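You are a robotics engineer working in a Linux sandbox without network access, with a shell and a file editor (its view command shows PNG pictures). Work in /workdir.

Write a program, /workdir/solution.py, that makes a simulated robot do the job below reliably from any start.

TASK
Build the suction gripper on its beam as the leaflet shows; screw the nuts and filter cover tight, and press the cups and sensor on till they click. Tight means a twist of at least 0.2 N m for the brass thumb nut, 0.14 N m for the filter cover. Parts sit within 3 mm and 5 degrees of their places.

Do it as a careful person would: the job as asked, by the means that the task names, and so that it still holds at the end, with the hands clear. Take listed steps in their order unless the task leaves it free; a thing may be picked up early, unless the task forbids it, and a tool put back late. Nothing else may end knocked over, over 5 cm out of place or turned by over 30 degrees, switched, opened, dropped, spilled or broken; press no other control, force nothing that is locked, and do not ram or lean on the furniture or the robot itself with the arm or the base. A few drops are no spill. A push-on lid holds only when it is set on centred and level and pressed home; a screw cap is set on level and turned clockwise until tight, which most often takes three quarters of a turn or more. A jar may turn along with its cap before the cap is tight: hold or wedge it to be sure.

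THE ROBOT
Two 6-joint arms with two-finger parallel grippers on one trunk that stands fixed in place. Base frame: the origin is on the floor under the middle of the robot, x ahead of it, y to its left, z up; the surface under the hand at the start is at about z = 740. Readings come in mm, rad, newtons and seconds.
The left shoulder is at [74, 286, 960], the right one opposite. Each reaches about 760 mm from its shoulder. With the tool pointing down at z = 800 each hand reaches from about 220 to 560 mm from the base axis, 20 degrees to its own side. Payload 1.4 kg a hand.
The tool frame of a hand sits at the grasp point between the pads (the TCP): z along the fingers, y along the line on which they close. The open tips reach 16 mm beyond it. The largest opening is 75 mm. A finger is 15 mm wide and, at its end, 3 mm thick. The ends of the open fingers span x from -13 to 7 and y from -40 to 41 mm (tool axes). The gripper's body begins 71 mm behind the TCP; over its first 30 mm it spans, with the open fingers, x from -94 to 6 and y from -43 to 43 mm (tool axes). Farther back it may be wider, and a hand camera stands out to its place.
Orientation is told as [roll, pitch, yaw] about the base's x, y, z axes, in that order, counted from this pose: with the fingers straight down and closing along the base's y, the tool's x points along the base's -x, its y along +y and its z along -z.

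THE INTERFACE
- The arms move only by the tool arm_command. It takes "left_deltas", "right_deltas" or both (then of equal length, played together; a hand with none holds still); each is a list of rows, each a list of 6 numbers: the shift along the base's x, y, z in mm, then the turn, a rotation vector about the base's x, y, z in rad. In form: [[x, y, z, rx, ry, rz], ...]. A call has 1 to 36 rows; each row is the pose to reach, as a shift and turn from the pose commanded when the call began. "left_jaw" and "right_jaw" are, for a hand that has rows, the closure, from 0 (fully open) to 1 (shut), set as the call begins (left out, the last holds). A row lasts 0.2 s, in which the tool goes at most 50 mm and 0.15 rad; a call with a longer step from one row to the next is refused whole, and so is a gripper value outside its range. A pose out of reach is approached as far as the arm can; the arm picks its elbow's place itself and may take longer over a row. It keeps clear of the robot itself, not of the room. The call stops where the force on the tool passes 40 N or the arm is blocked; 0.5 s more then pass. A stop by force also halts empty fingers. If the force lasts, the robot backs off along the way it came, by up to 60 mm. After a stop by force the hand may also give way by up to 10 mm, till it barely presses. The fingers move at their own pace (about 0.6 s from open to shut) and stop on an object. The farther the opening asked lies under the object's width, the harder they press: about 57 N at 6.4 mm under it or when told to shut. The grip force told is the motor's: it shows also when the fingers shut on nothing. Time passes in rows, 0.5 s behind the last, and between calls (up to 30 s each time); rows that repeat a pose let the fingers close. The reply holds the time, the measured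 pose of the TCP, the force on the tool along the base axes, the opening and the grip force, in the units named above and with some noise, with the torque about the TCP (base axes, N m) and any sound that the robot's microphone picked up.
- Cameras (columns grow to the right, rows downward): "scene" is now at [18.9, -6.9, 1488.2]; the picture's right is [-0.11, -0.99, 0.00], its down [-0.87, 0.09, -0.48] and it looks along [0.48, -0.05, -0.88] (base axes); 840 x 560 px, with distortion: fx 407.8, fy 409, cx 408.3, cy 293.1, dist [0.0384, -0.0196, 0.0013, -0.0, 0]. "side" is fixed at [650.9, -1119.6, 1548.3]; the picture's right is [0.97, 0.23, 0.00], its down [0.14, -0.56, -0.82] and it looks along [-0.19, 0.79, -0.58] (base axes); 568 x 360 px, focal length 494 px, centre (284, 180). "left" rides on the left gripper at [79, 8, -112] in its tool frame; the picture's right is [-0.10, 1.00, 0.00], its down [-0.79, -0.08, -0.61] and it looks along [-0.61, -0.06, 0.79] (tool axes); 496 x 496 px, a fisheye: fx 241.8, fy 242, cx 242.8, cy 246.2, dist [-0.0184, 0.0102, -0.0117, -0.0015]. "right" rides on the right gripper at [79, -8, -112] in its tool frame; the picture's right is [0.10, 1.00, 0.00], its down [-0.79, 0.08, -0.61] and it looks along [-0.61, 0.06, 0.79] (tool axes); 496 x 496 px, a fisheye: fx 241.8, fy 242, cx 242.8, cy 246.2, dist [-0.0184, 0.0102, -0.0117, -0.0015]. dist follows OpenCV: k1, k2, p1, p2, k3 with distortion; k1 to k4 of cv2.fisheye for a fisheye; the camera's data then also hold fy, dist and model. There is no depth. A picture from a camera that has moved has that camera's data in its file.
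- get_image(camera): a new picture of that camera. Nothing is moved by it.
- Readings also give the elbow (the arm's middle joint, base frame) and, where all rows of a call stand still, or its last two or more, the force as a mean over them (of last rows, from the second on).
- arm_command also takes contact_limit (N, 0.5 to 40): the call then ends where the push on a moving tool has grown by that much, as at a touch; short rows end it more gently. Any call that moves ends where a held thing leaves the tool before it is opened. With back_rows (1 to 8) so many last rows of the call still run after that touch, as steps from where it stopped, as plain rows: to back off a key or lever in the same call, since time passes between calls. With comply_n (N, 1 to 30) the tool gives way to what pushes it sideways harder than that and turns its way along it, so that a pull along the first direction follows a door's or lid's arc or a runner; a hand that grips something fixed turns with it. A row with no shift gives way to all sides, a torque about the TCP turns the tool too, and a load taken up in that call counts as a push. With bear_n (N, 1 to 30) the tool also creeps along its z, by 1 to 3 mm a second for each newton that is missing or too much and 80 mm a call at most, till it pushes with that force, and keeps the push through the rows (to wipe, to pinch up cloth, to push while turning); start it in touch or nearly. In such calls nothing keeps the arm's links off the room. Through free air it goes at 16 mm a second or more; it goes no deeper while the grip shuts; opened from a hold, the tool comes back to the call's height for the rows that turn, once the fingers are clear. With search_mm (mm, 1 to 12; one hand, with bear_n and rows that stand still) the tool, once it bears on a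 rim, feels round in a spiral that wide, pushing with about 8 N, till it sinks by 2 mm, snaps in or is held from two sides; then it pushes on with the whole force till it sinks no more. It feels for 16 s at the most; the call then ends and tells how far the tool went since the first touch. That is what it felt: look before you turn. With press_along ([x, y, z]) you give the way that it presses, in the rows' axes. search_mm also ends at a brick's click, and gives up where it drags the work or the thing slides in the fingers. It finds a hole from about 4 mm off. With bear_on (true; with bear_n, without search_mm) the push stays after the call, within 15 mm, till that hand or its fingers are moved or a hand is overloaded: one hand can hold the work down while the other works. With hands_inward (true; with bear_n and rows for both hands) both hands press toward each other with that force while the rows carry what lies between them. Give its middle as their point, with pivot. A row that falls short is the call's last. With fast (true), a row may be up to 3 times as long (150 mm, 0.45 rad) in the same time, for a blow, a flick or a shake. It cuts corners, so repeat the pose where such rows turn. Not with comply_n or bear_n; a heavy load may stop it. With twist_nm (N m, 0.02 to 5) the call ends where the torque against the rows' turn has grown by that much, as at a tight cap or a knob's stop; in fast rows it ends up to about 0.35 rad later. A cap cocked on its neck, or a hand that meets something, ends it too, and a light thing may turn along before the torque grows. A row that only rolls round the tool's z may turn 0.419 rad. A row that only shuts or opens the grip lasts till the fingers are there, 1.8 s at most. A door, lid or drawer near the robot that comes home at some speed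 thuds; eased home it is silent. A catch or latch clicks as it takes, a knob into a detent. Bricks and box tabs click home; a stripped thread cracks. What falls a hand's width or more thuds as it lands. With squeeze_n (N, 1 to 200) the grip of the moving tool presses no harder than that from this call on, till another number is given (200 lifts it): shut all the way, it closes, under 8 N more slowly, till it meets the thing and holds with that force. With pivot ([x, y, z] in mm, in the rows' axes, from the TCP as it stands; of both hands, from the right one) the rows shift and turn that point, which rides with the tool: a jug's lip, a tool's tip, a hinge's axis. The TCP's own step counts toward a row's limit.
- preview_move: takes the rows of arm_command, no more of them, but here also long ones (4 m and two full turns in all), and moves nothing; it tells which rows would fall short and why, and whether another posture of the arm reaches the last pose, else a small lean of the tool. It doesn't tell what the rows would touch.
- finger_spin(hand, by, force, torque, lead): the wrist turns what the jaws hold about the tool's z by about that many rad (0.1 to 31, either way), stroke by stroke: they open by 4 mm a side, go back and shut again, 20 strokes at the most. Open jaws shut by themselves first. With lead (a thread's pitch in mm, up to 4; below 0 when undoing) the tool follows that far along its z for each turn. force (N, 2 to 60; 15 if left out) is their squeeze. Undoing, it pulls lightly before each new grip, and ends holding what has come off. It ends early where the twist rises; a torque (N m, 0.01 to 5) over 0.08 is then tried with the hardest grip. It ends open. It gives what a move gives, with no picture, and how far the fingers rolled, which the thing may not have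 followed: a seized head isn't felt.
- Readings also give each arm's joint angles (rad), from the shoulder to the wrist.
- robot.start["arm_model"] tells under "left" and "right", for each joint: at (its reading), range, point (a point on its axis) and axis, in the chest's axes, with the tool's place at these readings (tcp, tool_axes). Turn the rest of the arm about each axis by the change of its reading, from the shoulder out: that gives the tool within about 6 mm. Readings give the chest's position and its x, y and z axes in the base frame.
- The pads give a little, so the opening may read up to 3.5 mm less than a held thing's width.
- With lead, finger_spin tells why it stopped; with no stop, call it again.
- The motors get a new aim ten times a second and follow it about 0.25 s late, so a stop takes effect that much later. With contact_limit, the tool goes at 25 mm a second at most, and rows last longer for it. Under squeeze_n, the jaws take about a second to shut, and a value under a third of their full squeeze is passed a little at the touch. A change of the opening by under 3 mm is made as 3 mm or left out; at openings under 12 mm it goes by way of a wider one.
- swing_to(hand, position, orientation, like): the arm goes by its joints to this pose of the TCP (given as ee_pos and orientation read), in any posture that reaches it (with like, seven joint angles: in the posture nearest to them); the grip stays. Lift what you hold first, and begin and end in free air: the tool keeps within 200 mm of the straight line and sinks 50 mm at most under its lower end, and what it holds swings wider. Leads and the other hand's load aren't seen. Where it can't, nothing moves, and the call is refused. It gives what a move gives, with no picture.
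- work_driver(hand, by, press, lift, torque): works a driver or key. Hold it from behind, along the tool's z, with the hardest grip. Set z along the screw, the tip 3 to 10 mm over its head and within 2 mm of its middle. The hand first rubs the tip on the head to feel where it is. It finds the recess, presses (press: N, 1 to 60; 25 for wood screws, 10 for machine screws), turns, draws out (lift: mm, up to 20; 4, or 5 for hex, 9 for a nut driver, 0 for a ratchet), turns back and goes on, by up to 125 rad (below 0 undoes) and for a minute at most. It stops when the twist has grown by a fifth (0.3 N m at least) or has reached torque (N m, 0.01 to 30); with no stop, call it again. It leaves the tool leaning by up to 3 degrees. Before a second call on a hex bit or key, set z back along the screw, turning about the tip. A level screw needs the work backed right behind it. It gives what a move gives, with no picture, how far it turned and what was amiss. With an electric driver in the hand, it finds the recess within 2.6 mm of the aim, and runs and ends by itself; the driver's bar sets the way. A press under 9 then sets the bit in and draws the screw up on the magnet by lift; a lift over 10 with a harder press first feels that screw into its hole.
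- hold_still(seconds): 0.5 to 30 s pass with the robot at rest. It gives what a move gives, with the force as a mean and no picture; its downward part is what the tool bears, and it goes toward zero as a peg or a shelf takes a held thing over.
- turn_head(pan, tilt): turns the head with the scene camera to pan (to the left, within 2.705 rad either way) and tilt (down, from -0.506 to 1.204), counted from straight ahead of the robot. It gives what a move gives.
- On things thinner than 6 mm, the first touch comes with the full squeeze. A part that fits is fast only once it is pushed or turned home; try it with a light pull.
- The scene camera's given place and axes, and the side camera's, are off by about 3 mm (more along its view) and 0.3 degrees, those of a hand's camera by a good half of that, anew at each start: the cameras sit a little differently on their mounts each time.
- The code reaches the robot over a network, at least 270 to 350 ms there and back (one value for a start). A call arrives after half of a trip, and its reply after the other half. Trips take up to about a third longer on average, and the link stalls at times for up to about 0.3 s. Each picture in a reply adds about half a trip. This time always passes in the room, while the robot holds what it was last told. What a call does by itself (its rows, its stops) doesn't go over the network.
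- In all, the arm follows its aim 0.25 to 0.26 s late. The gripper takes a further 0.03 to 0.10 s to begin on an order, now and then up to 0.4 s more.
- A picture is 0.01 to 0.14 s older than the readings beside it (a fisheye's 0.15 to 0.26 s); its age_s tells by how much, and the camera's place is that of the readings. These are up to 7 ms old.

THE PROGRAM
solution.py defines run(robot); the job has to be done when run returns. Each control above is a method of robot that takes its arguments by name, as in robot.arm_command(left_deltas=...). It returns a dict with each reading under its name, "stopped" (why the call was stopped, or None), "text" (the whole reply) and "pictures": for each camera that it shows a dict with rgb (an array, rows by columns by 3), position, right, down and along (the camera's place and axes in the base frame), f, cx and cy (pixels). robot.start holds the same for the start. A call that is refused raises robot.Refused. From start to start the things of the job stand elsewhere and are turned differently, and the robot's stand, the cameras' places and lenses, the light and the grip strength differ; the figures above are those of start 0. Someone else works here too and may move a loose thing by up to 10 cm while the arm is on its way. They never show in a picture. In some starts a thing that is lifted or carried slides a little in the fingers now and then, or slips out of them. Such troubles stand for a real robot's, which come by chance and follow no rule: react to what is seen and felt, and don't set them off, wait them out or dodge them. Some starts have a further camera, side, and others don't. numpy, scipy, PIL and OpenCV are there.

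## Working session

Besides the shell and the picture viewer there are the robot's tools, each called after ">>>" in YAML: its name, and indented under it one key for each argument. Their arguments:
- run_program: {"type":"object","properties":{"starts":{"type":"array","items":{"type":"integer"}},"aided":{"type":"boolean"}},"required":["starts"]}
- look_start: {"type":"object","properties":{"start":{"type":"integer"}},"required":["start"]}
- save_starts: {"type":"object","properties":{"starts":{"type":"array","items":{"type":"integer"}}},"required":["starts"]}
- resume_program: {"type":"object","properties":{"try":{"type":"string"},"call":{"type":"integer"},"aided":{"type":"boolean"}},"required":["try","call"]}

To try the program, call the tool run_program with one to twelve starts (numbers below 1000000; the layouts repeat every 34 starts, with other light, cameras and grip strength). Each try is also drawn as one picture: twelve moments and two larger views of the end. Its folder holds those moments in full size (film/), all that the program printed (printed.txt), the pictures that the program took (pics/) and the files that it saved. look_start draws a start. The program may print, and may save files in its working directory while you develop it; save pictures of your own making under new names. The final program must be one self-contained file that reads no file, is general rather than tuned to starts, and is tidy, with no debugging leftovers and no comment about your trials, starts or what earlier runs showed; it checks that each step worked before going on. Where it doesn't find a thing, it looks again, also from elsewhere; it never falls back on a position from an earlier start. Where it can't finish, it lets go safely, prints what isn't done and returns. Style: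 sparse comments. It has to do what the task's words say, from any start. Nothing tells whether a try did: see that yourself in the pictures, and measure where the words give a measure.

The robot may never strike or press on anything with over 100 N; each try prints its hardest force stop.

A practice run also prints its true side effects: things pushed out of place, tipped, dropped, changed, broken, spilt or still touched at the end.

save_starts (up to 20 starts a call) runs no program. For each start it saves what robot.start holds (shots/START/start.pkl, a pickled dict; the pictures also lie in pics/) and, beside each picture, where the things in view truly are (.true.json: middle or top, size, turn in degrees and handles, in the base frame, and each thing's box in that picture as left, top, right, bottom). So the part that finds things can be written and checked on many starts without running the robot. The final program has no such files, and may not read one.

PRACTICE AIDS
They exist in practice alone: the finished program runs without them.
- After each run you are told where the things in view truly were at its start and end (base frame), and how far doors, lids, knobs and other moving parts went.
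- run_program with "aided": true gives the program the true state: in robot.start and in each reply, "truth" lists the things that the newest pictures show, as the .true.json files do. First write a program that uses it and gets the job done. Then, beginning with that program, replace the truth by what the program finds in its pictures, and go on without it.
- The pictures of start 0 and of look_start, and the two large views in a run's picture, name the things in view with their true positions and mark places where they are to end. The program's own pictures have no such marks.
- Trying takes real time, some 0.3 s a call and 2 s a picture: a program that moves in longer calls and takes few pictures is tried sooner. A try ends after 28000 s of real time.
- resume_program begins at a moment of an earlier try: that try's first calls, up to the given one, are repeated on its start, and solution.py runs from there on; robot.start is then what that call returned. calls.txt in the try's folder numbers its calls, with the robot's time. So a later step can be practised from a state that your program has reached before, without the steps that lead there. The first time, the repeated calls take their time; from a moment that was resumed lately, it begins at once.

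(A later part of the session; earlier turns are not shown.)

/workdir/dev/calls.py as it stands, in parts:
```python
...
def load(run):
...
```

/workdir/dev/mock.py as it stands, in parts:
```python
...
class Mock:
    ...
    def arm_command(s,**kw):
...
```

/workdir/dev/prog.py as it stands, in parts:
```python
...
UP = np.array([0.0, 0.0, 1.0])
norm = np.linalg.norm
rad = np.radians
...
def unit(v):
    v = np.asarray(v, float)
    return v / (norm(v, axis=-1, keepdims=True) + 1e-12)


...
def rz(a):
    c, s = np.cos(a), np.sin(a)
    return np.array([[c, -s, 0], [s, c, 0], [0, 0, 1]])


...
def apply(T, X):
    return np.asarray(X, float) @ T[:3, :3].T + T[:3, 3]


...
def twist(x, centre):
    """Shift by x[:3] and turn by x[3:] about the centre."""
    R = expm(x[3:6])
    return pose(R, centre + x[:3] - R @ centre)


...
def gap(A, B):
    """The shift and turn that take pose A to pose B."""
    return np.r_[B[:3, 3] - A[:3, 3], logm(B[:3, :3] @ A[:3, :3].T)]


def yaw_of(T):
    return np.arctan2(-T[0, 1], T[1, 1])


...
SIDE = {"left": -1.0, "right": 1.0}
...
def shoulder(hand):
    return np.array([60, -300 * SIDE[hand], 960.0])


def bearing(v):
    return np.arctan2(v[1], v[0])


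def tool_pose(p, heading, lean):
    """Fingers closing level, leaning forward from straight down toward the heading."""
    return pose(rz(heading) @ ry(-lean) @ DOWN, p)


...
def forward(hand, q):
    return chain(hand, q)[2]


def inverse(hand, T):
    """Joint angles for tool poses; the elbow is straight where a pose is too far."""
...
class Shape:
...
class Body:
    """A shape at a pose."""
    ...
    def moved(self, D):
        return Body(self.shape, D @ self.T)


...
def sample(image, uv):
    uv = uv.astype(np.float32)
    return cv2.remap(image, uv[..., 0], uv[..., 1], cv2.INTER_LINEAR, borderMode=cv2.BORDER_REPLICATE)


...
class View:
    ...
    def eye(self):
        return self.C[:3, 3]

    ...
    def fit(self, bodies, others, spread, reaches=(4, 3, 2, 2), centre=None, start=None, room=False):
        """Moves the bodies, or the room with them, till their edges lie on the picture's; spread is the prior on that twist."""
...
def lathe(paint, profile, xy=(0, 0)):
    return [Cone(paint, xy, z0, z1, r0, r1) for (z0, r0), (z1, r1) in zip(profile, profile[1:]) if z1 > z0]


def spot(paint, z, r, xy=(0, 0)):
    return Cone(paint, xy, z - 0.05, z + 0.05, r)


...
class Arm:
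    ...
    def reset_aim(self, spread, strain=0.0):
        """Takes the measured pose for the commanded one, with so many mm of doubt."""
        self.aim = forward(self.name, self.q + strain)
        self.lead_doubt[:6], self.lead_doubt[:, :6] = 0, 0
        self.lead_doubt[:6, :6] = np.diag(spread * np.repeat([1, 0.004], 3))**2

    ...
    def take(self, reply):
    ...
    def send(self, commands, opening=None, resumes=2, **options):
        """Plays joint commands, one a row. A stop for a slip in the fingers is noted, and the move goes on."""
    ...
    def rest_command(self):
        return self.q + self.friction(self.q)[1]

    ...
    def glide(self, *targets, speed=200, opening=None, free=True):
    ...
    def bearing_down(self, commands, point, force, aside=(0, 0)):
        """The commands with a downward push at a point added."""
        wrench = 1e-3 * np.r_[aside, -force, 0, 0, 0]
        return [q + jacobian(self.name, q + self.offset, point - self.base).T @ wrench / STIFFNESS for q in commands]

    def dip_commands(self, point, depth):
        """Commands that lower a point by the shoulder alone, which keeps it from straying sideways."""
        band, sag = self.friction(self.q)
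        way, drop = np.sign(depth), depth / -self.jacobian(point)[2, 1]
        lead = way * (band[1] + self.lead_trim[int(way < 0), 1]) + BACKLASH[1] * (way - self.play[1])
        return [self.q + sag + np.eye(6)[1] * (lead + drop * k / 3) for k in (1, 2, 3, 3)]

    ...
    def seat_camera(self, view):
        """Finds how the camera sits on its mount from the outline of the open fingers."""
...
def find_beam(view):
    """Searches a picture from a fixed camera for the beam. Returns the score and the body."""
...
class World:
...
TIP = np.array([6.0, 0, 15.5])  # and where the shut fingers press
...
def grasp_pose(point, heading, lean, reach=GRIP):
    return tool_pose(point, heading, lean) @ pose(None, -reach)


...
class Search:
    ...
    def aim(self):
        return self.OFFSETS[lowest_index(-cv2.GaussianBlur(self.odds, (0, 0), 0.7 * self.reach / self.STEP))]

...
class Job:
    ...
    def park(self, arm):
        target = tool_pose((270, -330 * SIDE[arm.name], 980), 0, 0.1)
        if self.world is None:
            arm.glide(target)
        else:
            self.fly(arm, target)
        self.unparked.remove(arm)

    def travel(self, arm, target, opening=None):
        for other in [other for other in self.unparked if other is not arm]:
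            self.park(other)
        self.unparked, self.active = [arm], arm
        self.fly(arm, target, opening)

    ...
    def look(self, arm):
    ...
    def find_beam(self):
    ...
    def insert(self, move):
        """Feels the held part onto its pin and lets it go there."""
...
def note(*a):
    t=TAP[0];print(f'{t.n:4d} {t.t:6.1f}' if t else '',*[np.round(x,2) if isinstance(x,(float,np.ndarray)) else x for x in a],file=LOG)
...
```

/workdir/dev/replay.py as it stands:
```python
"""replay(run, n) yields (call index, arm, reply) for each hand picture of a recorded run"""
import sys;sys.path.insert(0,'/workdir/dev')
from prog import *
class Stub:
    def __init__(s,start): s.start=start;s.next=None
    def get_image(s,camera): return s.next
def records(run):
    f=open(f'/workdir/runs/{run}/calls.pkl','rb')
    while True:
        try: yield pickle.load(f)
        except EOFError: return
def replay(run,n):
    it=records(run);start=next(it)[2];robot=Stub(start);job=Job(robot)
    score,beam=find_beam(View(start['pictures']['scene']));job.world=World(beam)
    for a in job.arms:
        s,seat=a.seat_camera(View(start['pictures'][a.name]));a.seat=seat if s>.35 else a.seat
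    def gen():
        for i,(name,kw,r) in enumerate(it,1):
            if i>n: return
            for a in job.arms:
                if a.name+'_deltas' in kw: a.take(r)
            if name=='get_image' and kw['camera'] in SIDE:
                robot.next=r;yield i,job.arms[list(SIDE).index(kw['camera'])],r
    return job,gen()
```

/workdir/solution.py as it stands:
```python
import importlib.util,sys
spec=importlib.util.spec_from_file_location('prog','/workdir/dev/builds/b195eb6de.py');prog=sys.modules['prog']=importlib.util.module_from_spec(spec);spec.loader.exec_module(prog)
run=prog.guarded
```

```bash
cd /workdir; cat tmp/j1.py; python3 tmp/j1.py 035_start12 240 335 | cut -c1-200
```

```text
import sys;sys.path.insert(0,'/workdir/dev')
from replay import *
run,a,b=sys.argv[1],int(sys.argv[2]),int(sys.argv[3])
q={}
for i,(name,kw,r) in enumerate(records(run)):
    if i>b: break
    if name=='get_image' and i>=a: print(i,'pic')
    for h in SIDE:
        if h+'_deltas' in kw:
            n=np.delete(r[h+'_joint angles'],2)
            if i>=a:
                rows=np.array(kw[h+'_deltas']);T=forward(h,q[h])
                dq=[inverse(h,twist(x,T[:3,3])@T)-inverse(h,T) for x in rows]
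                kick=dq[1]-dq[0] if len(rows)==3 and kw.get('fast') else dq[-1]
                p=[forward(h,x)@np.r_[0,0,16,1] for x in (q[h],n)];d=(p[1]-p[0])[:3]@rz(yaw_of(T))
                print(i,len(rows),'F' if kw.get('fast') else ' ',np.round(1e3*kick).astype(int),'dq',np.round(1e3*(n-q[h])).astype(int),d.round(1),np.round(r[h+'_contact_force']).astype(int),r[h+'_opening'])
            q[h]=n
240 3 F [  0  62  -1 -41  86   1] dq [-1 12 -7  0 21  0] [ 1.2  4.2 -3.4] [-1  0  0] 20.2
241 3 F [  0 -73   5  22   1 -48] dq [ 1 -3  0  1  2 -9] [0.1 0.3 1.3] [1 1 1] 20.2
242 3 F [  0 -68   0  25   0  46] dq [ 0 -4 -2  2  0 12] [ 0.6 -0.6  2.3] [-2  0  0] 20.2
243 3 F [ 0 57  0 24  0 25] dq [-1 11 -1  5 -2  3] [-2.3  0.2 -4.9] [-2  0 -1] 20.2
244 3 F [  0 -78   3 -44   0   0] dq [ 0 -4 -2 -1  0  0] [ 1.4 -0.1  2.4] [-3  1 -1] 20.2
245 pic
246 3 F [  0 -70   0  28   0  31] dq [ 1 -2 -5  7  0  6] [ 0.1 -0.7  2. ] [-2  0 -1] 20.2
247 3 F [ 0 53  0 23  0  0] dq [ 0  7 -9  7  0  1] [ 0.3 -0.1 -0.9] [0 0 1] 20.2
248 3 F [ 0 49 -1 28  0  0] dq [2 0 0 5 0 0] [-1.4 -0.8 -0.2] [-1  2  0] 20.2
249 3 F [  0  52  -1   0   1 -77] dq [ -2   2  -2   0   0 -17] [ 0.5  1.6 -0.3] [-2  0 -1] 20.2
250 3 F [  0  52  -1   0   1 -51] dq [  0   2  -3   0   2 -12] [ 0.8  0.8 -0. ] [-3  2  0] 20.2
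251 pic
252 6   [ -7 -19  33 -33 -12  15] dq [ -7 -21  36 -35 -14  28] [-0.4 -0.5  0.7] [-2  0 -1] 20.2
253 pic
254 4   [ 0 53 -1 -1 -1  1] dq [ 0 17  0  0  0  0] [-2.1  0.2 -7.6] [-4  0  0] 20.8
255 pic
256 4   [  0 -86  -6   2   0   0] dq [  0 -13  -3   2   0   0] [ 2.1 -0.2  6.6] [ 0  0 -1] 20.8
257 2   [ 0 46 -8  3  0  0] dq [0 1 0 0 0 0] [-0.1  0.  -0.4] [-1  0 -1] 20.8
258 3 F [ 0  0  0 27 -1 46] dq [-1  0  0  5  0 12] [-1.2  0.1 -0.2] [-3  1 -1] 20.8
259 3 F [  0   0   0 -48 -42  -1] dq [ 0  0 -4 -2 -2  2] [ 1.8 -0.7  1.3] [-3  1 -1] 20.8
260 3 F [ 0  0  0 29  0  0] dq [ 0  0 -7 11  0  0] [-0.5  0.1  1.5] [-3  1  0] 20.8
261 3 F [ 0 58  0  0  0  0] dq [ 1  9 -1  0  0  0] [-0.8 -0.4 -3.7] [-2  0 -1] 20.8
262 3 F [ 0  0  0 23  0  0] dq [ 0  0 -2  1  0  0] [ 0.4 -0.   0.5] [-2  0  0] 20.8
263 pic
264 4   [ 0 46 -3  1  0  0] dq [0 7 0 0 0 0] [-0.9  0.1 -3.1] [-4  3  1] 20.8
265 pic
266 4   [  0 -84  -7   2   0   0] dq [ 0 -5 -5  2  0  0] [ 1.8 -0.2  3.6] [ 1  0 -2] 20.8
267 4   [ 0  3 -5  2  0  0] dq [0 0 0 0 0 0] [0. 0. 0.] [ 0  0 -2] 20.8
268 4   [0 0 0 0 0 0] dq [ 0  0 -2  0  0  0] [ 0.7 -0.1  0.6] [ 1  0 -2] 20.8
269 2   [ 0 46 -7  2  0  0] dq [ 0  1 -4  0  0  0] [ 1.2 -0.1  0.7] [-2  1 -1] 20.8
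270 3 F [ 0  0  0 43  0  0] dq [ 0  0 -1 11  0  0] [-2.5  0.3 -0.2] [-2  1 -2] 20.8
271 pic
272 4   [ 0 52 -2 11  0  0] dq [ 0 13  0  0  0  0] [-1.6  0.2 -5.8] [-4  1  0] 20.8
273 pic
274 4   [  0 -88  -7   2   0   0] dq [  0 -23  -4   3   2   0] [ 3.4 -0.  11.3] [ 1  0 -2] 20.8
275 2   [ 0 35 -7  4  2  0] dq [0 2 0 0 0 0] [-0.2  0.  -0.9] [ 0  0 -1] 20.8
276 3 F [  0  62  -1 -51   1 -68] dq [ -1   8   0  -5   0 -20] [ 0.4  1.3 -3.4] [ 0  0 -1] 20.8
277 pic
278 3 F [ 0 54 -2 30 -1 48] dq [ 0  6 -2  5  0 13] [-1.3 -0.4 -2.3] [-1  1 -1] 20.8
279 3 F [ 0  0  0 23  0  0] dq [ 0  0 -1  4  0  1] [-0.7  0.   0.1] [-2  0 -1] 20.8
280 pic
281 4   [ 0 50 -2  4  0  1] dq [ 0 12 -2  1  0  0] [-1.1  0.1 -4.8] [-5  1  1] 20.8
282 pic
283 4   [  0 -87 -10   3   0   0] dq [  0 -18  -4   4  -2   0] [ 2.5 -0.7  9. ] [ 2 -1 -1] 20.8
284 2   [ 0 40 -8  5 -2  0] dq [-2  2  0  0  0  0] [-0.1  1.  -0.9] [-2  0 -2] 20.8
285 3 F [  0  55  -1  26 -58  -1] dq [ 0  5 -5  5 -7  0] [-0.4 -1.2 -1. ] [-2  0  0] 20.8
286 3 F [  0  52  -1  26 -46  -1] dq [ 0  4 -7  7 -5  0] [-0.1 -0.9 -0.1] [-3  1 -2] 20.8
287 3 F [  0  51  -1  26   1 -56] dq [  0   5  -3   7  -2 -14] [-1.5  0.4 -1.7] [-2  1 -2] 20.8
288 3 F [  0   0   0   0   1 -41] dq [ 2  0 -2  0  2 -6] [ 0.6 -0.4  0.6] [-1  0  0] 20.8
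289 pic
290 4   [ 2 51 -3  0  2 -6] dq [ 1 11  0 -2  0 -2] [-0.9 -0.3 -4.8] [-3  2  2] 20.8
291 pic
292 4   [  1 -84  -8   0   0  -2] dq [-1 -6 -4  4  0  0] [1.1 0.4 3.6] [-1  0 -3] 20.8
293 2   [ -1  48 -10   6   0   0] dq [-2 -3  0 -2  0  0] [1.  0.9 1.4] [-3  1  0] 20.8
294 3 F [  0   0   0 -48   0  45] dq [ 0  0 -3 -3  0  8] [ 1.7 -0.5  1. ] [-3  0  0] 20.8
295 3 F [ 0 53 -1 31  0 34] dq [0 2 0 5 0 6] [-1.5 -0.1 -1.1] [0 0 0] 20.8
296 3 F [  0  55  -1   0   1 -43] dq [  2   7  -4   0   0 -12] [ 0.3 -0.5 -2. ] [-2  1 -1] 20.8
297 3 F [ 0  0  0 29 -1 43] dq [ 1  0 -1  0  0 10] [ 0.3 -0.9  0.3] [-2  0  0] 20.8
298 3 F [ 0  0  0 37  0  0] dq [-1  0  0  9  0  2] [-2.3  0.6 -0.4] [-1  0  0] 20.8
299 pic
300 3 F [  0   0   0 -52  -1  28] dq [-2  0  0 -7  0  3] [1.9 0.6 0.3] [-2  1  0] 20.8
301 pic
302 3 F [  0   0   0  33   0 -44] dq [  2   0  -2   1   0 -12] [ 0.3 -0.4  0.5] [-1  1 -1] 20.8
303 3 F [ 0  0  0 41  0 36] dq [0 0 0 9 0 9] [-2.3 -0.2 -0.3] [-3  0 -2] 20.8
304 3 F [  0   0   0 -50   1 -35] dq [ 0  0  0 -5  0 -4] [1.3 0.  0.2] [-1  0  0] 20.8
305 pic
306 4   [ 0 50 -1 -5  0 -4] dq [ 0 10 -5  2  0  0] [-0.1  0.  -3.2] [-4  2  2] 20.8
307 pic
308 4   [  0 -82 -14   5   0   0] dq [ 0 -5 -7  5  0  0] [ 1.6 -0.2  4. ] [ 1  0 -2] 20.8
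309 2   [  0  47 -12   7   0   0] dq [ 0  2 -2  0  0  0] [ 0.4 -0.  -0.3] [-2  1 -1] 20.8
310 5   [ 10 -18  33 -32  24  -4] dq [  8 -18  35 -32  19  -7] [-1.1  0.1 -0.5] [-3  1 -1] 20.8
311 pic
312 3 F [  0   0   0   0   1 -44] dq [ 0  0 -2  0  0 -8] [0.7 0.3 0.6] [-2  1  0] 20.8
313 3 F [  0   0   0  34   0 -31] dq [ 0  0  0  7  0 -6] [-1.8  0.4 -0.3] [-3  1 -2] 20.8
314 3 F [  0   0   0 -50  -1  38] dq [-1  0 -2 -3 -2  9] [ 1.4 -0.4  0.7] [-1  0 -1] 20.8
315 pic
316 3 F [  0   0   0   0   0 -46] dq [  0   0   0   0   2 -12] [ 0.   0.9 -0. ] [-2  1 -1] 20.8
317 pic
318 4   [  0  53  -1   0   2 -12] dq [ 0 11 -1 -2  0 -2] [-0.5  0.1 -4.6] [-6  2  2] 20.8
319 pic
320 4   [  0 -84  -9   0   0  -2] dq [ 0 -6 -4  4  0  0] [ 1.1 -0.1  3.7] [ 0  0 -2] 20.8
321 2   [ 0 46 -9  6  0  0] dq [ 0  2  2 -2  0  0] [-0.4  0.  -1.4] [-2  0  0] 20.8
322 3 F [  0 -75   2  49   0 -31] dq [ 1 -2 -4 16  0 -5] [-2.6 -0.   1.4] [0 0 0] 20.8
323 pic
324 3 F [  0   0   0 -51   0   0] dq [-1  0 -1 -4  0 -2] [1.4 0.5 0.4] [-2  1 -2] 20.8
325 3 F [ 0  0  0  0  0 36] dq [ 0  0 -4  0  0  9] [ 1.3 -0.5  1.1] [-3  1 -1] 20.8
326 3 F [ 0 54 -1 35  0  0] dq [ 0  7 -5 12  0  2] [-2.3  0.1 -2.2] [-3  1 -1] 20.8
327 pic
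328 3 F [  0  -1   0 -52   0   0] dq [ 0  0 -4 -1  0  0] [ 1.6 -0.1  1.2] [-2  0  0] 20.8
329 3 F [ 0  0  0 25  0  0] dq [ 0  0 -8  8  0  0] [ 0.6 -0.   1.9] [-1  1  0] 20.8
330 3 F [ 0 52  0 24  0  0] dq [ 0  7 -5  7  0  0] [-1.   0.1 -2. ] [-3  0 -1] 20.8
331 pic
332 4   [ 0 58 -7  7  0  0] dq [ 0  9  0 -1  0  0] [-0.9  0.1 -4. ] [-5  1  3] 20.8
333 pic
334 4   [  0 -84  -8   2   0   0] dq [ 0 -5 -2  3  0  0] [ 0.5 -0.   2.7] [ 0 -1 -2] 20.8
335 4   [ 0  1 -2  3  0  0] dq [ 0 -2 -2  0  0  0] [ 0.9 -0.1  1.5] [ 1 -1 -2] 20.8
```

```bash
cd /workdir; cat > tmp/h4.py <<'E'
import sys,glob;sys.path.insert(0,'/workdir/dev')
import prog
from prog import *
D=pickle.load(open('/workdir/tmp/held.pkl','rb'))
for L in D.values():
    for x in L: x[1].lin=(np.maximum(x[1].image,0)/180)**2.2*180/2.2*1.4
m0=prog.match;CUR=[None]
def match(image,uv,n,g,reach):
    off,q=m0(image,uv,n,g,reach)
    s=np.arange(-3,3.05,.5);line=(uv+off[:,None]*n)[:,None]+s[None,:,None]*n[:,None];al=(n@[[0,-1],[1,0]])[:,None]
    c=sum(sample(CUR[0].lin,line+k*al) for k in(-1,0,1))/3
    a,b=c[:,:2].mean(1),c[:,-2:].mean(1);w=b-a
    v=np.clip(np.einsum('nsc,nc->ns',c[:,2:-2]-a[:,None],w)/np.maximum((w*w).sum(1),1e-6)[:,None],0,1)
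    e=.5*(.5-v).sum(1)
    return off+np.clip(e,-1,1),q
prog.match=match
def shape(d): return Shape(lathe("red",[(0,7.2+d[0]),(8.2,7.2+d[0]),(12.65,10.8),(16.4,7.45),(23+d[1],11.4+d[2])])+[spot("mouth",23+d[1],10.6+d[3])])
def errs(d,tilt=.03):
    S=shape(d);out=[]
    for k,L in D.items():
        R=[]
        for i,v,b,o,c,op in L[:6]:
            CUR[0]=v;b=Body(S,b.T);ray=unit(b.centre-v.eye);f=v.fit([b],o,[5,5,5,tilt,tilt,1e-4],(4,3,3,2,2),b.centre);m=b.moved(f.D)
            R.append([(m.centre-c)@ray,(m.centre-c)@np.cross(unit(np.cross(ray,UP)),ray),f.score,op,np.degrees(np.arcsin(-ray[2]))])
        out.append(np.r_[np.mean(R,0),np.std(R,0)[0]])
    return np.array(out)
E0=errs(np.zeros(4));print(np.c_[np.array(list(D)),E0].round(2))
J=[]
for k in range(4):
    E=errs(np.eye(4)[k]*.3);J.append((E[:,0]-E0[:,0])/.3);print(k,J[-1].round(1),(E[:,2]-E0[:,2]).mean().round(3))
A=np.c_[np.array(J).T,E0[:,3]-20.5,E0[:,4]-30,np.ones(len(E0))]
for cols in([0,1,2,3],[0,1,2,3,4],[4,5,6],[5,6]):
    B=A[:,cols];x=np.linalg.solve(B.T@B+np.diag([2. if c<4 else 1e-3 for c in cols]),-B.T@E0[:,0]);r=E0[:,0]+B@x;print(cols,x.round(2),r.std().round(2),r.round(1))
E
python3 tmp/h4.py
```

```text
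[[  0.   174.    -1.45   0.08   0.74  20.53  33.02   1.09]
 [  0.   515.    -1.66   1.27   0.84  20.53  40.19   1.04]
 [ 12.   228.    -0.86   0.11   0.79  20.3   40.14   1.  ]
 [ 12.   409.    -2.88   0.93   0.78  20.6   45.58   1.5 ]
 [  4.   174.     0.22   0.95   0.81  20.7   22.51   1.07]
 [  5.   188.    -1.46   0.49   0.69  20.58  39.65   0.69]
 [  5.   359.     1.26   0.37   0.7   20.3   36.19   0.28]
 [  5.   451.    -0.03   0.65   0.64  20.55  37.3    0.56]
 [  7.   184.     0.35   1.01   0.77  20.5   32.9    0.44]
 [  7.   362.     0.04   0.74   0.73  20.17  32.86   1.02]
 [  9.   185.     1.22   0.81   0.82  20.6   32.97   0.56]
 [  9.   355.     0.21   1.06   0.76  21.1   32.6    0.51]
 [  9.   532.    -0.35   1.11   0.79  20.2   34.05   0.43]
 [  9.   734.    -0.12   1.15   0.74  21.18  32.59   0.37]
 [  9.   884.     1.76   0.75   0.8   20.6   27.45   0.62]
 [ 13.   385.     2.33   0.89   0.82  20.43  21.59   0.91]
 [ 13.   664.    -0.05   0.28   0.76  20.57  22.31   1.18]
 [  1.   206.     2.51   0.63   0.85  18.6   21.58   0.29]
 [  1.   253.     2.56   0.82   0.88  20.3   22.4    0.52]
 [  1.   430.     4.27   0.76   0.91  18.8   22.52   0.32]]
0 [ 3.1  3.4  3.8  3.1  4.9  3.6  0.8 -0.1  3.9  3.6  5.4  3.5  5.   3.6  4.1  1.   4.  -0.5  4.   2.1] 0.004
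1 [ 0.7  2.6  1.6  1.4  2.5  2.  -0.6  0.   2.8  2.5  2.6  2.8  2.3  2.9  2.8  3.8  1.7  2.3  2.9  2.9] -0.004
2 [ 0.3 -0.3 -0.6 -0.8  0.4 -0.1 -0.3  0.7 -0.4 -0.5  0.2 -0.4 -0.5 -0.5 -0.1  0.6  0.5  0.6  0.6  0.6] -0.021
3 [ 2.4  3.1  2.5  4.5 -0.4  1.9  3.4  3.1  1.8  2.1  1.3  1.9  2.3  2.3  1.5  0.   0.7  0.4  0.3  0.4] 0.017
[0, 1, 2, 3] [ 0.24 -0.68 -0.87  0.24] 1.15 [-0.9 -1.6  0.1 -1.4 -0.8 -1.5  3.   0.1  0.1  0.1  0.9 -0.   0.3 -0.3  1.3 -0.5 -0.5  0.4  1.1  2.4]
[0, 1, 2, 3, 4] [ 0.09 -0.46 -0.58  0.29  1.09] 1.03 [-0.9 -1.4 -0.4 -1.4 -0.6 -1.4  2.6  0.5  0.2 -0.2  0.9  0.7 -0.3  0.6  1.4  0.3 -0.4 -0.9  1.1  1. ]
[4, 5, 6] [ 0.88  0.15 -0.5 ] 0.92 [-1.5 -0.6  0.  -0.9 -1.2 -0.4  1.5  0.6  0.3 -0.3  1.3  0.6 -0.5  0.4  1.   0.5 -1.7 -1.   0.7  1.1]
[5, 6] [ 0.18 -0.67] 1.04 [-1.6 -0.5  0.3 -0.7 -1.8 -0.4  1.7  0.6  0.2 -0.1  1.1  0.  -0.3 -0.3  0.6  0.1 -2.1  0.3  0.5  2.2]
```

```bash
cd /workdir; for n in 0 12 4 5 7 9 13 1; do echo "--- $n"; awk '/ press cup/{f=1} f' runs/035_start$n/log.txt | cut -c1-130 | grep -E " press |above|touch|force|pressed|!|did not" | head -$([ $n = 4 ] && echo 42 || ([ $n = 0 ] && echo 44 || echo 22)); done
```

```text
--- 0
 494  899.8 press cup left [-30.  30.]
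 498  906.8 above [-1.15 -0.36 27.71] 2.31
 499  908.5 touch [-2.27 -0.39 22.76]
 500  909.9   force 6 [0, 0] [-1.38  0.06 -2.18] [-0.37 -0.32  3.48]
 501  911.5   force 12 [0, 0] [-2.05  1.41 -5.25] [3.89 0.41 8.54]
 502  912.9   force 17 [0, 0] [-2.72  1.76 -7.98] [ 0.69  0.45 11.18]
 503  914.9    ! stopped=stopped in row 3 (left hand): the arm was blocked (hand on something outside); the commanded pose is now 
 503  914.9   force 21 [0, 0] [ 1.3   1.87 -6.56] [ 0.2   0.35 16.26]
 507  920.9 pressed True 0.93 [([548.0, 24.0, 825.0], 0, 39.0, [814.0, 837.0])]
 652 1117.0    ! stopped=stopped in row 3 (left hand): the held thing left the tool; the commanded pose is now the measured one st
 666 1135.1 press cup left [-37.5  20. ]
 670 1142.3 above [-1.88  0.01 27.69] 2.97
 671 1144.0 touch [-2.48 -0.69 25.42]
 672 1145.4   force 6 [0, 0] [0. 0. 0.] [-1.19  0.27  1.98]
 673 1146.9   force 12 [0, 0] [-0.93 -0.04 -3.18] [-0.61 -0.86  7.  ]
 674 1148.3   force 17 [0, 0] [-2.79 -0.12 -5.47] [ 1.56 -0.42 11.72]
 675 1149.8   force 21 [0, 0] [-3.59 -0.16 -6.47] [ 1.17 -0.49 15.57]
 676 1151.2   force 24 [0, 0] [-4.51 -0.2  -7.92] [ 1.16 -0.84 18.02]
 677 1152.7   force 24 [-3, 0] [-6.71 -0.77 -9.36] [ 1.28  0.01 19.56]
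 678 1154.3   force 24 [3, 0] [-1.89 -0.55 -7.7 ] [-1.39  0.42 17.89]
 679 1155.8   force 24 [0, 3] [-1.8  -0.   -7.22] [ 0.26 -1.2  18.8 ]
 680 1157.2   force 24 [0, -3] [-4.28 -3.65 -9.06] [ 0.61  1.73 19.58]
 681 1158.7   force 27 [0, 0] [-4.96 -3.61 -9.61] [ 0.53  0.84 21.03]
 682 1160.3   force 27 [-6, 0] [ -7.85  -3.18 -10.51] [ 3.51 -0.18 23.89]
 683 1162.2   force 27 [6, 0] [ 0.13 -3.2  -8.7 ] [-4.    0.25 20.51]
 684 1163.8   force 30 [0, 0] [ -3.57  -3.35 -10.69] [-0.35 -0.23 23.87]
 688 1169.8 pressed False 3.23 [([437.0, 24.0, 827.0], 0, 99.0, [815.0, 838.0])]
 694 1184.7 TROUBLE Trouble('the cup did not click')
 696 1189.2 press cup left [-37.5  20. ]
 706 1206.7 above [-3.49 -0.09 28.24] 3.78
 707 1208.3 touch [-4.18 -0.12 25.7 ]
 708 1209.8   force 6 [0, 0] [-0.45  0.08 -0.39] [-0.25 -0.15  3.72]
 709 1211.2   force 12 [0, 0] [-3.62 -0.52 -3.7 ] [ 0.17 -0.91  8.19]
 710 1212.7   force 17 [0, 0] [-4.14 -0.54 -4.63] [-0.44 -1.13 12.93]
 711 1214.7    ! heard=snap
 711 1214.7   force 21 [0, 0] [-11.46  -0.91 -22.45] [ 1.87 -0.53 13.24]
 715 1220.4 pressed True 2.0 [([437.0, 24.0, 825.0], 0, 106.0, [814.0, 837.0])]
--- 12
 376  784.5 press cup left [-15.  20.]
 386  800.8 above [-3.1   0.01 26.48] 1.26
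 387  802.4 touch [-3.96  0.03 23.42]
 388  803.9   force 6 [0, 0] [-0.26  0.01 -0.03] [-0.12 -0.2   1.6 ]
 389  805.4   force 12 [0, 0] [-1.52  0.04 -2.38] [-0.27  0.12  5.77]
 390  806.8   force 17 [0, 0] [-0.84  0.02 -6.06] [0.64 0.51 9.93]
 391  808.3   force 21 [0, 0] [-1.77  0.05 -7.47] [ 1.45 -0.35 13.38]
 392  809.8    ! heard=snap
 392  809.8   force 24 [0, 0] [-1.14  0.03 -8.65] [ 1.26  0.56 16.14]
 396  815.9 pressed True 0.97 [([498.0, 166.0, 825.0], 0, -162.0, [814.0, 837.0])]
 408  836.4    ! stopped=stopped in row 4 (left hand): the held thing left the tool; the commanded pose is now the measured one st
 599 1100.4 press cup left [-22.5  20. ]
 604 1109.2 above [-3.38  0.03 28.3 ] 3.84
 605 1110.9 touch [-4.47  0.03 25.35]
 606 1112.4   force 6 [0, 0] [-1.91 -0.   -0.56] [-0.9  -0.21  1.02]
 607 1113.9   force 12 [0, 0] [-3.55  0.68 -2.92] [ 0.01 -0.92  4.33]
 608 1115.4   force 17 [0, 0] [-6.77  0.55 -6.33] [-0.32 -1.08  8.54]
 609 1116.9   force 21 [0, 0] [-7.03  0.55 -6.36] [ 0.73 -0.45 11.64]
 610 1118.4   force 24 [0, 0] [-7.67  0.37 -7.24] [ 1.4  -0.24 14.18]
 611 1119.9    ! heard=snap
 611 1119.9   force 24 [-3, 0] [-11.13   0.    -9.42] [ 2.52 -1.45 16.75]
 615 1126.0 pressed True 2.17 [([387.0, 166.0, 825.0], 0, 159.0, [814.0, 837.0])]
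--- 4
 314  659.4 press cup right [22.5 35. ]
 324  675.3 above [-1.84  0.4  27.73] 2.16
 325  677.0 touch [-3.01  0.4  23.04]
 326  678.4   force 6 [0, 0] [-2.29 -0.04 -1.54] [-1.65 -0.03  3.23]
 327  679.9   force 12 [0, 0] [-4.56 -0.03 -3.67] [ 1.12 -0.21  7.31]
 328  681.9    ! stopped=stopped in row 3 (right hand): the arm was blocked (hand on something outside); the commanded pose is now
 328  681.9   force 17 [0, 0] [ 1.86 -0.06 -3.53] [ 1.61 -0.84 11.2 ]
 332  687.9 pressed False 2.93 [([599.0, -70.0, 827.0], 0, 178.0, [815.0, 838.0])]
 338  699.6 TROUBLE Trouble('the cup did not click')
 340  704.2 press cup right [22.5 35. ]
 346  715.7 above [-0.65  0.07 29.04] 3.41
 347  717.4 touch [-1.3   0.07 25.78]
 348  718.8   force 6 [0, 0] [-6.35 -0.03 -3.5 ] [-0.19 -0.01  2.76]
 349  720.3   force 12 [0, 0] [-7.58 -0.03 -5.28] [-0.83 -0.71  7.67]
 350  722.3    ! stopped=stopped in row 3 (right hand): the arm was blocked (hand on something outside); the commanded pose is now
 350  722.3   force 17 [0, 0] [-1.47 -0.74 -6.39] [-0.21 -0.52 11.91]
 354  728.3 pressed False 2.88 [([598.0, -70.0, 827.0], 0, 176.0, [815.0, 838.0])]
 360  740.2 TROUBLE Trouble('the cup did not click')
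 362  744.6 press cup right [22.5 35. ]
 370  758.9 above [-0.9  -0.19 28.51] 3.2
 371  760.5 touch [-1.84 -0.19 25.98]
 372  762.1   force 6 [0, 0] [-4.09 -0.01 -3.27] [-1.28  0.36  2.69]
 373  763.5   force 12 [0, 0] [-5.73 -0.02 -5.18] [ 0.89 -0.27  7.2 ]
 374  765.5    ! stopped=stopped in row 3 (right hand): the arm was blocked (hand on something outside); the commanded pose is now
 374  765.5   force 17 [0, 0] [ 1.2   0.   -5.37] [ 0.53 -0.77 11.64]
 378  771.5 pressed False 2.42 [([598.0, -70.0, 827.0], 0, 174.0, [815.0, 838.0])]
 384  783.7 TROUBLE Trouble('the cup did not click')
 386  788.3 press cup right [22.5 35. ]
 393  801.0 above [-0.65  0.11 26.86] 2.98
 394  802.6 touch [-1.49  0.1  24.04]
 395  804.0   force 6 [0, 0] [-1.21  0.36 -0.76] [0.64 0.16 3.51]
 396  805.6   force 12 [0, 0] [-3.16  0.35 -3.55] [1.77 0.13 8.05]
 397  807.5    ! stopped=stopped in row 3 (right hand): the arm was blocked (hand on something outside); the commanded pose is now
 397  807.5   force 17 [0, 0] [ 3.05  0.38 -3.73] [ 2.56 -0.09 11.92]
 401  813.5 pressed False 2.28 [([598.0, -70.0, 827.0], 0, 173.0, [815.0, 838.0])]
 407  825.8 TROUBLE Trouble('the cup did not click')
 409  830.3 press cup right [22.5 35. ]
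 415  841.3 above [-0.14 -0.59 28.44] 2.74
 416  843.0 touch [-0.92 -0.23 23.01]
 417  844.4   force 6 [0, 0] [-2.35 -0.02 -2.05] [-0.27 -0.41  3.39]
 418  845.9   force 12 [0, 0] [-4.17 -0.04 -4.49] [ 2.7  -0.69  7.97]
 419  847.9    ! stopped=stopped in row 3 (right hand): the arm was blocked (hand on something outside); the commanded pose is now
--- 5
--- 7
--- 9
--- 13
--- 1
```

```bash
cd /workdir; cat > tmp/b1.py <<'E'
import sys,glob,re;sys.path.insert(0,'/workdir/dev')
from replay import *
for run in sys.argv[1:]:
    calls={int(l.split()[0]):l for l in open(f'/workdir/runs/{run}/log.txt') if '  force ' in l}
    q={};aim={};last=-9
    for i,(name,kw,r) in enumerate(records(run)):
        for h in SIDE:
            if h+'_deltas' in kw:
                n=np.delete(r[h+'_joint angles'],2)
                if i in calls:
                    if i-last>1: aim=forward(h,q[h]+[0,.035,0,0,0,0]);print()
                    last=i;x=np.array(kw[h+'_deltas'][-1]);aim=twist(x,aim[:3,3])@aim;T=forward(h,q[h] if r['stopped'] else n);e=gap(T,aim)
                    print(run[4:],i,calls[i].split('force')[1][:11],len(kw[h+'_deltas']),'pos',(e[:3]@rz(yaw_of(T))).round(),norm(e[:3]).round(),'ang',norm(e[3:]).round(2),'dq',(inverse(h,aim)-inverse(h,T))[1:4].round(2),'step',norm(x[:3]).round(),norm(x[3:]).round(2),'q',n[1:4].round(2),r['stopped'] and 'BLOCK')
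                q[h]=n
E
python3 tmp/b1.py 035_start0 035_start4 035_start2 035_start3 035_start12| head -70; grep -h "blocked" runs/035_start4/log.txt | head -1; python3 - <<'E'
import sys;sys.path.insert(0,'/workdir/dev')
from replay import *
for i,(name,kw,r) in enumerate(records('035_start4')):
    if i==328: print(r['text'][:900]);break
E
```

```text
start0 500  6 [0, 0] [ 3 pos [-22.  -2. -28.] 36.0 ang 0.11 dq [0.04 0.02 0.05] step 23.0 0.08 q [0.95 1.01 0.72] None
start0 501  12 [0, 0]  3 pos [-48.  -4. -55.] 73.0 ang 0.22 dq [0.08 0.03 0.11] step 39.0 0.12 q [0.95 1.02 0.7 ] None
start0 502  17 [0, 0]  3 pos [-70.  -5. -74.] 102.0 ang 0.32 dq [0.11 0.05 0.15] step 32.0 0.1 q [0.95 1.02 0.7 ] None
start0 503  21 [0, 0]  3 pos [-89.  -6. -90.] 127.0 ang 0.39 dq [0.14 0.07 0.19] step 25.0 0.08 q [0.95 1.02 0.69] BLOCK

start0 672  6 [0, 0] [ 3 pos [-16.  -2. -18.] 24.0 ang 0.07 dq [0.03 0.02 0.02] step 13.0 0.04 q [0.69 1.42 0.72] None
start0 673  12 [0, 0]  3 pos [-33.  -3. -35.] 48.0 ang 0.15 dq [0.06 0.04 0.05] step 26.0 0.08 q [0.69 1.42 0.73] None
start0 674  17 [0, 0]  3 pos [-47.  -4. -47.] 67.0 ang 0.21 dq [0.08 0.06 0.07] step 22.0 0.07 q [0.7  1.42 0.72] None
start0 675  21 [0, 0]  3 pos [-59.  -4. -58.] 83.0 ang 0.26 dq [0.1  0.07 0.09] step 17.0 0.05 q [0.7  1.42 0.72] None
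start0 676  24 [0, 0]  3 pos [-68.  -4. -64.] 94.0 ang 0.29 dq [0.12 0.08 0.1 ] step 13.0 0.04 q [0.7  1.43 0.72] None
start0 677  24 [-3, 0] 3 pos [-90.  -5. -62.] 109.0 ang 0.38 dq [0.12 0.08 0.17] step 24.0 0.1 q [0.7  1.43 0.73] None
start0 678  24 [3, 0]  4 pos [-47.  -3. -63.] 78.0 ang 0.21 dq [0.11 0.06 0.03] step 48.0 0.19 q [0.7  1.43 0.71] None
start0 679  24 [0, 3]  3 pos [-70.  10. -65.] 96.0 ang 0.3 dq [0.12 0.08 0.1 ] step 29.0 0.11 q [0.7  1.42 0.72] None
start0 680  24 [0, -3] 3 pos [-68. -18. -62.] 94.0 ang 0.3 dq [0.12 0.07 0.11] step 34.0 0.11 q [0.7  1.43 0.72] None
start0 681  27 [0, 0]  3 pos [-77.  -3. -70.] 104.0 ang 0.33 dq [0.14 0.08 0.12] step 21.0 0.07 q [0.7  1.43 0.72] None
start0 682  27 [-6, 0] 4 pos [-122.   -6.  -64.] 138.0 ang 0.51 dq [0.14 0.11 0.26] step 48.0 0.19 q [0.7  1.43 0.73] None
start0 683  27 [6, 0]  5 pos [-34.  -2. -67.] 75.0 ang 0.16 dq [ 0.12  0.06 -0.03] step 96.0 0.38 q [0.7  1.42 0.7 ] None
start0 684  30 [0, 0]  4 pos [-89.  -5. -75.] 117.0 ang 0.38 dq [0.15 0.09 0.13] step 60.0 0.23 q [0.7  1.43 0.71] None

start0 708  6 [0, 0] [ 3 pos [-15.  -2. -17.] 23.0 ang 0.07 dq [0.03 0.02 0.02] step 12.0 0.04 q [0.69 1.41 0.74] None
start0 709  12 [0, 0]  3 pos [-29.  -2. -34.] 45.0 ang 0.13 dq [0.06 0.04 0.04] step 26.0 0.08 q [0.69 1.42 0.74] None
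start0 710  17 [0, 0]  3 pos [-44.  -3. -48.] 65.0 ang 0.2 dq [0.08 0.06 0.06] step 21.0 0.07 q [0.69 1.42 0.74] None
start0 711  21 [0, 0]  3 pos [-51.  -3. -41.] 66.0 ang 0.21 dq [0.07 0.05 0.09] step 17.0 0.05 q [0.72 1.43 0.73] None

start4 326  6 [0, 0] [ 3 pos [-25.   1. -34.] 42.0 ang 0.12 dq [0.04 0.02 0.06] step 27.0 0.09 q [1.01 0.9  0.68] None
start4 327  12 [0, 0]  3 pos [-52.   3. -65.] 83.0 ang 0.24 dq [0.09 0.04 0.12] step 45.0 0.13 q [1.01 0.91 0.69] None
start4 328  17 [0, 0]  3 pos [-79.   4. -89.] 119.0 ang 0.35 dq [0.12 0.06 0.17] step 36.0 0.11 q [1.02 0.91 0.66] BLOCK

start4 348  6 [0, 0] [ 3 pos [-21.   1. -31.] 37.0 ang 0.1 dq [0.04 0.02 0.04] step 27.0 0.09 q [1.   0.92 0.68] None
start4 349  12 [0, 0]  3 pos [-50.   2. -63.] 80.0 ang 0.23 dq [0.08 0.05 0.1 ] step 45.0 0.13 q [1.   0.92 0.68] None
start4 350  17 [0, 0]  3 pos [-77.   3. -87.] 116.0 ang 0.34 dq [0.12 0.07 0.16] step 37.0 0.11 q [1.01 0.92 0.65] BLOCK

start4 372  6 [0, 0] [ 3 pos [-23.   2. -30.] 38.0 ang 0.11 dq [0.03 0.02 0.05] step 27.0 0.09 q [1.   0.93 0.67] None
start4 373  12 [0, 0]  3 pos [-52.   3. -62.] 81.0 ang 0.24 dq [0.08 0.05 0.11] step 45.0 0.13 q [1.   0.94 0.67] None
start4 374  17 [0, 0]  3 pos [-78.   5. -87.] 117.0 ang 0.35 dq [0.11 0.07 0.17] step 36.0 0.11 q [1.   0.93 0.64] BLOCK

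start4 395  6 [0, 0] [ 3 pos [-26.   2. -34.] 43.0 ang 0.12 dq [0.04 0.03 0.06] step 27.0 0.09 q [1.   0.94 0.65] None
start4 396  12 [0, 0]  3 pos [-54.   3. -65.] 84.0 ang 0.25 dq [0.08 0.05 0.12] step 45.0 0.13 q [1.   0.94 0.65] None
start4 397  17 [0, 0]  3 pos [-81.   4. -89.] 121.0 ang 0.36 dq [0.12 0.07 0.18] step 36.0 0.11 q [1.   0.94 0.62] BLOCK

start4 417  6 [0, 0] [ 3 pos [-25.   0. -35.] 43.0 ang 0.12 dq [0.05 0.02 0.06] step 28.0 0.1 q [1.   0.93 0.65] None
start4 418  12 [0, 0]  3 pos [-54.   1. -67.] 86.0 ang 0.25 dq [0.09 0.04 0.13] step 45.0 0.13 q [1.   0.94 0.65] None
start4 419  17 [0, 0]  3 pos [-81.   2. -92.] 122.0 ang 0.36 dq [0.13 0.06 0.18] step 36.0 0.11 q [1.   0.94 0.62] BLOCK

start2 194  6 [0, 0] [ 3 pos [ -8.   4. -29.] 30.0 ang 0.07 dq [ 0.06 -0.02  0.01] step 12.0 0.04 q [1.06 0.92 0.78] None
start2 195  12 [0, 0]  3 pos [-32.   8. -55.] 64.0 ang 0.16 dq [0.1  0.   0.06] step 37.0 0.11 q [1.06 0.92 0.78] None
start2 196  17 [0, 0]  3 pos [-52.  10. -75.] 92.0 ang 0.24 dq [0.14 0.02 0.09] step 30.0 0.09 q [1.06 0.92 0.78] None
start2 197  21 [0, 0]  3 pos [-69.  12. -88.] 113.0 ang 0.31 dq [0.16 0.03 0.11] step 24.0 0.07 q [1.06 0.92 0.78] None

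start3 232  6 [0, 0] [ 3 pos [-9. -0. -5.] 10.0 ang 0.03 dq [0.   0.01 0.02] step 11.0 0.0 q [0.51 2.01 0.05] None
start3 233  12 [0, 0]  3 pos [-37.   3. -24.] 45.0 ang 0.14 dq [0.02 0.03 0.09] step 37.0 0.12 q [0.51 2.01 0.06] None
start3 234  17 [0, 0]  3 pos [-62.   8. -38.] 73.0 ang 0.23 dq [0.04 0.05 0.14] step 30.0 0.1 q [0.51 2.01 0.06] None
start3 235  21 [0, 0]  3 pos [-80.  11. -45.] 92.0 ang 0.3 dq [0.05 0.06 0.18] step 24.0 0.08 q [0.51 2.02 0.06] None

start12 388  6 [0, 0] [ 3 pos [-17.   1. -23.] 29.0 ang 0.08 dq [0.04 0.02 0.02] step 15.0 0.05 q [0.64 1.49 0.67] None
start12 389  12 [0, 0]  3 pos [-32.   2. -40.] 51.0 ang 0.15 dq [0.07 0.04 0.04] step 25.0 0.08 q [0.64 1.49 0.67] None
start12 390  17 [0, 0]  3 pos [-48.   4. -51.] 70.0 ang 0.21 dq [0.09 0.06 0.07] step 21.0 0.06 q [0.65 1.49 0.66] None
start12 391  21 [0, 0]  3 pos [-59.   4. -61.] 85.0 ang 0.26 dq [0.11 0.07 0.08] step 16.0 0.05 q [0.65 1.49 0.66] None
start12 392  24 [0, 0]  3 pos [-69.   6. -67.] 97.0 ang 0.3 dq [0.12 0.08 0.1 ] step 12.0 0.04 q [0.66 1.49 0.66] None

start12 606  6 [0, 0] [ 3 pos [-15.   2. -18.] 23.0 ang 0.07 dq [0.04 0.02 0.01] step 15.0 0.04 q [0.25 2.06 0.47] None
start12 607  12 [0, 0]  3 pos [-29.   3. -28.] 40.0 ang 0.13 dq [0.06 0.04 0.03] step 20.0 0.07 q [0.26 2.06 0.48] None
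start12 608  17 [0, 0]  3 pos [-39.   5. -34.] 52.0 ang 0.17 dq [0.07 0.05 0.04] step 17.0 0.05 q [0.27 2.06 0.48] None
start12 609  21 [0, 0]  3 pos [-50.   6. -41.] 65.0 ang 0.21 dq [0.09 0.06 0.06] step 13.0 0.04 q [0.27 2.06 0.48] None
start12 610  24 [0, 0]  3 pos [-58.   6. -45.] 73.0 ang 0.24 dq [0.1  0.07 0.07] step 10.0 0.03 q [0.27 2.07 0.48] None
start12 611  24 [-3, 0] 3 pos [-80.   8. -44.] 91.0 ang 0.33 dq [0.1  0.08 0.14] step 25.0 0.1 q [0.27 2.08 0.48] None
 328  681.9    ! stopped=stopped in row 3 (right hand): the arm was blocked (hand on something outside); the commanded pose is now the measured one stopped in row 3 (right hand)=the arm was blocked (hand on something outside); the commanded pose is now the measured one
t: 681.9
left_ee_pos: [267.0, 326.3, 977.3]
left_orientation: [0.005, -0.11, 0.009]
left_contact_force: [-0.6, -0.5, -0.5]
left_mean force: [-0.22, -0.14, -0.13]
left_torque: [0.0, -0.02, 0.0]
left_opening: 75.1
left_grip_force: 0.1
left_joint angles: [-0.11, -0.178, 0.0, 1.984, 1.225, 1.566, -0.099]
left_elbow: [33.0, 297.0, 1220.1]
right_ee_pos: [598.5, -70.5, 842.1]
right_orientation: [-0.031, -0.559, 0.468]
right_contact_force: [0.1, -0.4, 0.6]
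right_mean force: [1.81, -0.15, 11.2]
right_torque: [-0.03, 0.04, -0.02]
right_opening: 0.0
right_grip_force: 20.0
right_joint angles: [0.407, 1.019, 0.0, 0.908, 0.656, 1.571, -0.052]
right_elbow: [285.0, -203.0, 1098.1]
right joints allow a turn about the tool's z of: [2.094, -1.92]
chest position: [-0.2, 0.1, 959.8]
chest axes: [[1.0, 0.0, 0.0001], [0.0, 1.0, 0.0], [-0.0001, 0.0, 1.0]]
stops so far: 1
stopped in row 3 (right hand): the arm w
```

```bash
cd /workdir; cat > dev/x/x2.py <<'E'

def build(self):
    beam=self.find_beam();self.park(self.arms[0]);self.world=World(beam);arm=self.arms[1];b=beam.p
    arm.seat=arm.seat_camera(View(self.robot.start['pictures']['right']))[1]
    for x,y,z,h,l in[(-150,-170,960,.2,25),(-60,-170,900,.7,40),(-50,-120,900,0,40)]:
        self.travel(arm,tool_pose((b[0]+x,b[1]+y,z),h,rad(l)),75);self.look(arm)
    P=b+[0,-92,44];h=bearing(P-shoulder('right'));R=rz(h)
    lean=next(rad(l) for l in range(20,70,5) if inverse('right',grasp_pose(P,h,rad(l),TIP))[2]>.95);note('lean',np.degrees(lean),norm((P-shoulder('right'))[:2]))
    def ready(tag):
        note('=====',tag);arm.reset_aim(4)
        arm.glide(grasp_pose(P+20*UP,h,lean,TIP),speed=60,opening=0,free=False);arm.glide(grasp_pose(P+40*UP,h,lean+.1,TIP),speed=60);arm.glide(grasp_pose(P+3*UP,h,lean,TIP),speed=40)
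        arm.send(arm.dip_commands(apply(arm.tool,TIP),6));return arm.rest_command(),apply(arm.tool,TIP)
    def st(tag,r):
        e=gap(forward('right',arm.q),arm.aim);note(tag,'tip',(apply(arm.tool,TIP)-P)@R,'F',arm.force@R,'off',(e[:3]@R).round(),r['stopped'] and r['stopped'][:70])
    def text(r): note('   T',[l for l in r['text'].split('\n') if not l.startswith(('left','right_','chest','t:','head','truth'))])
    def ease(rest,p,F): arm.send([q for s in(.6,.3,0) for q in arm.bearing_down([rest]*2,p,s*F)])
    def along(p): 
        d=gap(forward('right',arm.q),forward('right',arm.bearing_down([arm.q],p,1.)[0]));note('per N',d[:3]@R);return unit(d[:3]).tolist()
    def ramp(tag,Fs,rows=2,**o):
        rest,p=ready(tag)
        for F in Fs:
            r=arm.send(arm.bearing_down([rest]*rows,p,F),**o);st(F,r)
            if r['stopped']: return
        ease(rest,p,F)
    def raw(n=5,**o):
        r=self.robot.arm_command(right_deltas=[[0]*6]*n,**o);arm.take(r);st(o,r);text(r);return r
    ramp('small steps',[6,9,11,12,13,14,15,16,17,18,19,20,21,22,24])
    ramp('one row',[6,9,12,15,18,21,24],1)
    ramp('fast',[6,12,18,24],1,fast=True)
    ramp('comply',[6,12,18,24],2,comply_n=30)
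    ramp('twist',[6,12,18,24],2,twist_nm=5)
    ramp('bear',[6,12,18,24],2,bear_n=1,press_along=[0,0,-1])
    rest,p=ready('bear_n');d=along(p)
    raw(15,bear_n=22,press_along=d);raw(2);
    rest,p=ready('bear_n down');raw(15,bear_n=22,press_along=[0,0,-1]);raw(2)
    rest,p=ready('bear_on');d=along(p)
    for k in range(3): raw(15,bear_n=22,press_along=d,bear_on=True)
    rest,p=ready('preload + bear');d=along(p);arm.send(arm.bearing_down([rest]*3,p,10));raw(15,bear_n=22,press_along=d);raw(15,bear_n=22,press_along=d);raw(2)
    rest,p=ready('bear + rows');d=along(p)
    r=arm.send([arm.bearing_down([rest],p,F)[0] for F in list(range(1,21))+[20]*5],bear_n=20,press_along=d);st('rows',r);text(r)
    ready('end')
Job.build=build
E
python3 build.py dev/x/x2.py
```

```text
(no output)
```

>>> run_program:
  starts: [1]
  aided: true

```text
start 1: the program ran to its end; ended at 224 s after 100 calls; force stops 0; side effects: none; picture: runs/036_start1/film.png
truly, at the start (base frame, mm): blue cross arm middle [514.0, -31.0, 763.0], turned -178.0 degrees; blue cross arm middle [419.0, 131.0, 763.0], turned -162.0 degrees; blue cross arm middle [398.0, 334.0, 763.0], turned 12.0 degrees; blue cross arm middle [487.0, 295.0, 763.0], turned 9.0 degrees; white filter element middle [488.0, -379.0, 751.0], turned 97.0 degrees; brass thumb nut middle [459.0, 430.0, 747.0], turned 150.0 degrees; red suction cup middle [522.0, -171.0, 751.0], turned 0.0 degrees; red suction cup middle [722.0, -211.0, 751.0], turned 75.0 degrees; brass thumb nut middle [668.0, 77.0, 747.0], turned 35.0 degrees; red suction cup middle [369.0, -166.0, 750.0], turned -97.0 degrees; red suction cup middle [550.0, -371.0, 751.0], turned 163.0 degrees; brass thumb nut middle [734.0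, 343.0, 747.0], turned -167.0 degrees; red suction cup middle [654.0, 17.0, 751.0], turned -164.0 degrees; red suction cup middle [383.0, -92.0, 759.0], turned 167.0 degrees; brass thumb nut middle [509.0, 154.0, 747.0], turned -98.0 degrees; red suction cup middle [359.0, 107.0, 751.0], turned -169.0 degrees
truly, at the end (base frame, mm): blue cross arm middle [518.0, -30.0, 763.0], turned 162.0 degrees; blue cross arm middle [419.0, 131.0, 763.0], turned -162.0 degrees; blue cross arm middle [398.0, 334.0, 763.0], turned 12.0 degrees; blue cross arm middle [487.0, 295.0, 763.0], turned 9.0 degrees; white filter element middle [488.0, -379.0, 751.0], turned 97.0 degrees; brass thumb nut middle [459.0, 430.0, 747.0], turned 150.0 degrees; red suction cup middle [522.0, -171.0, 751.0], turned 0.0 degrees; red suction cup middle [722.0, -211.0, 751.0], turned 75.0 degrees; brass thumb nut middle [668.0, 77.0, 747.0], turned 35.0 degrees; red suction cup middle [369.0, -166.0, 750.0], turned -97.0 degrees; red suction cup middle [550.0, -371.0, 751.0], turned 163.0 degrees; brass thumb nut middle [734.0, 343.0, 747.0], turned -167.0 degrees; red suction cup middle [654.0, 17.0, 751.0], turned -164.0 degrees; red suction cup middle [383.0, -92.0, 759.0], turned 167.0 degrees; brass thumb nut middle [509.0, 154.0, 747.0], turned -98.0 degrees; red suction cup middle [359.0, 107.0, 751.0], turned -169.0 degrees
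Not done: cross arm, cross arm, cross arm, cross arm, nut, nut, nut, nut, cup, cup, cup, cup, cup, cup, cup, cup, filter, cover, sensor
```

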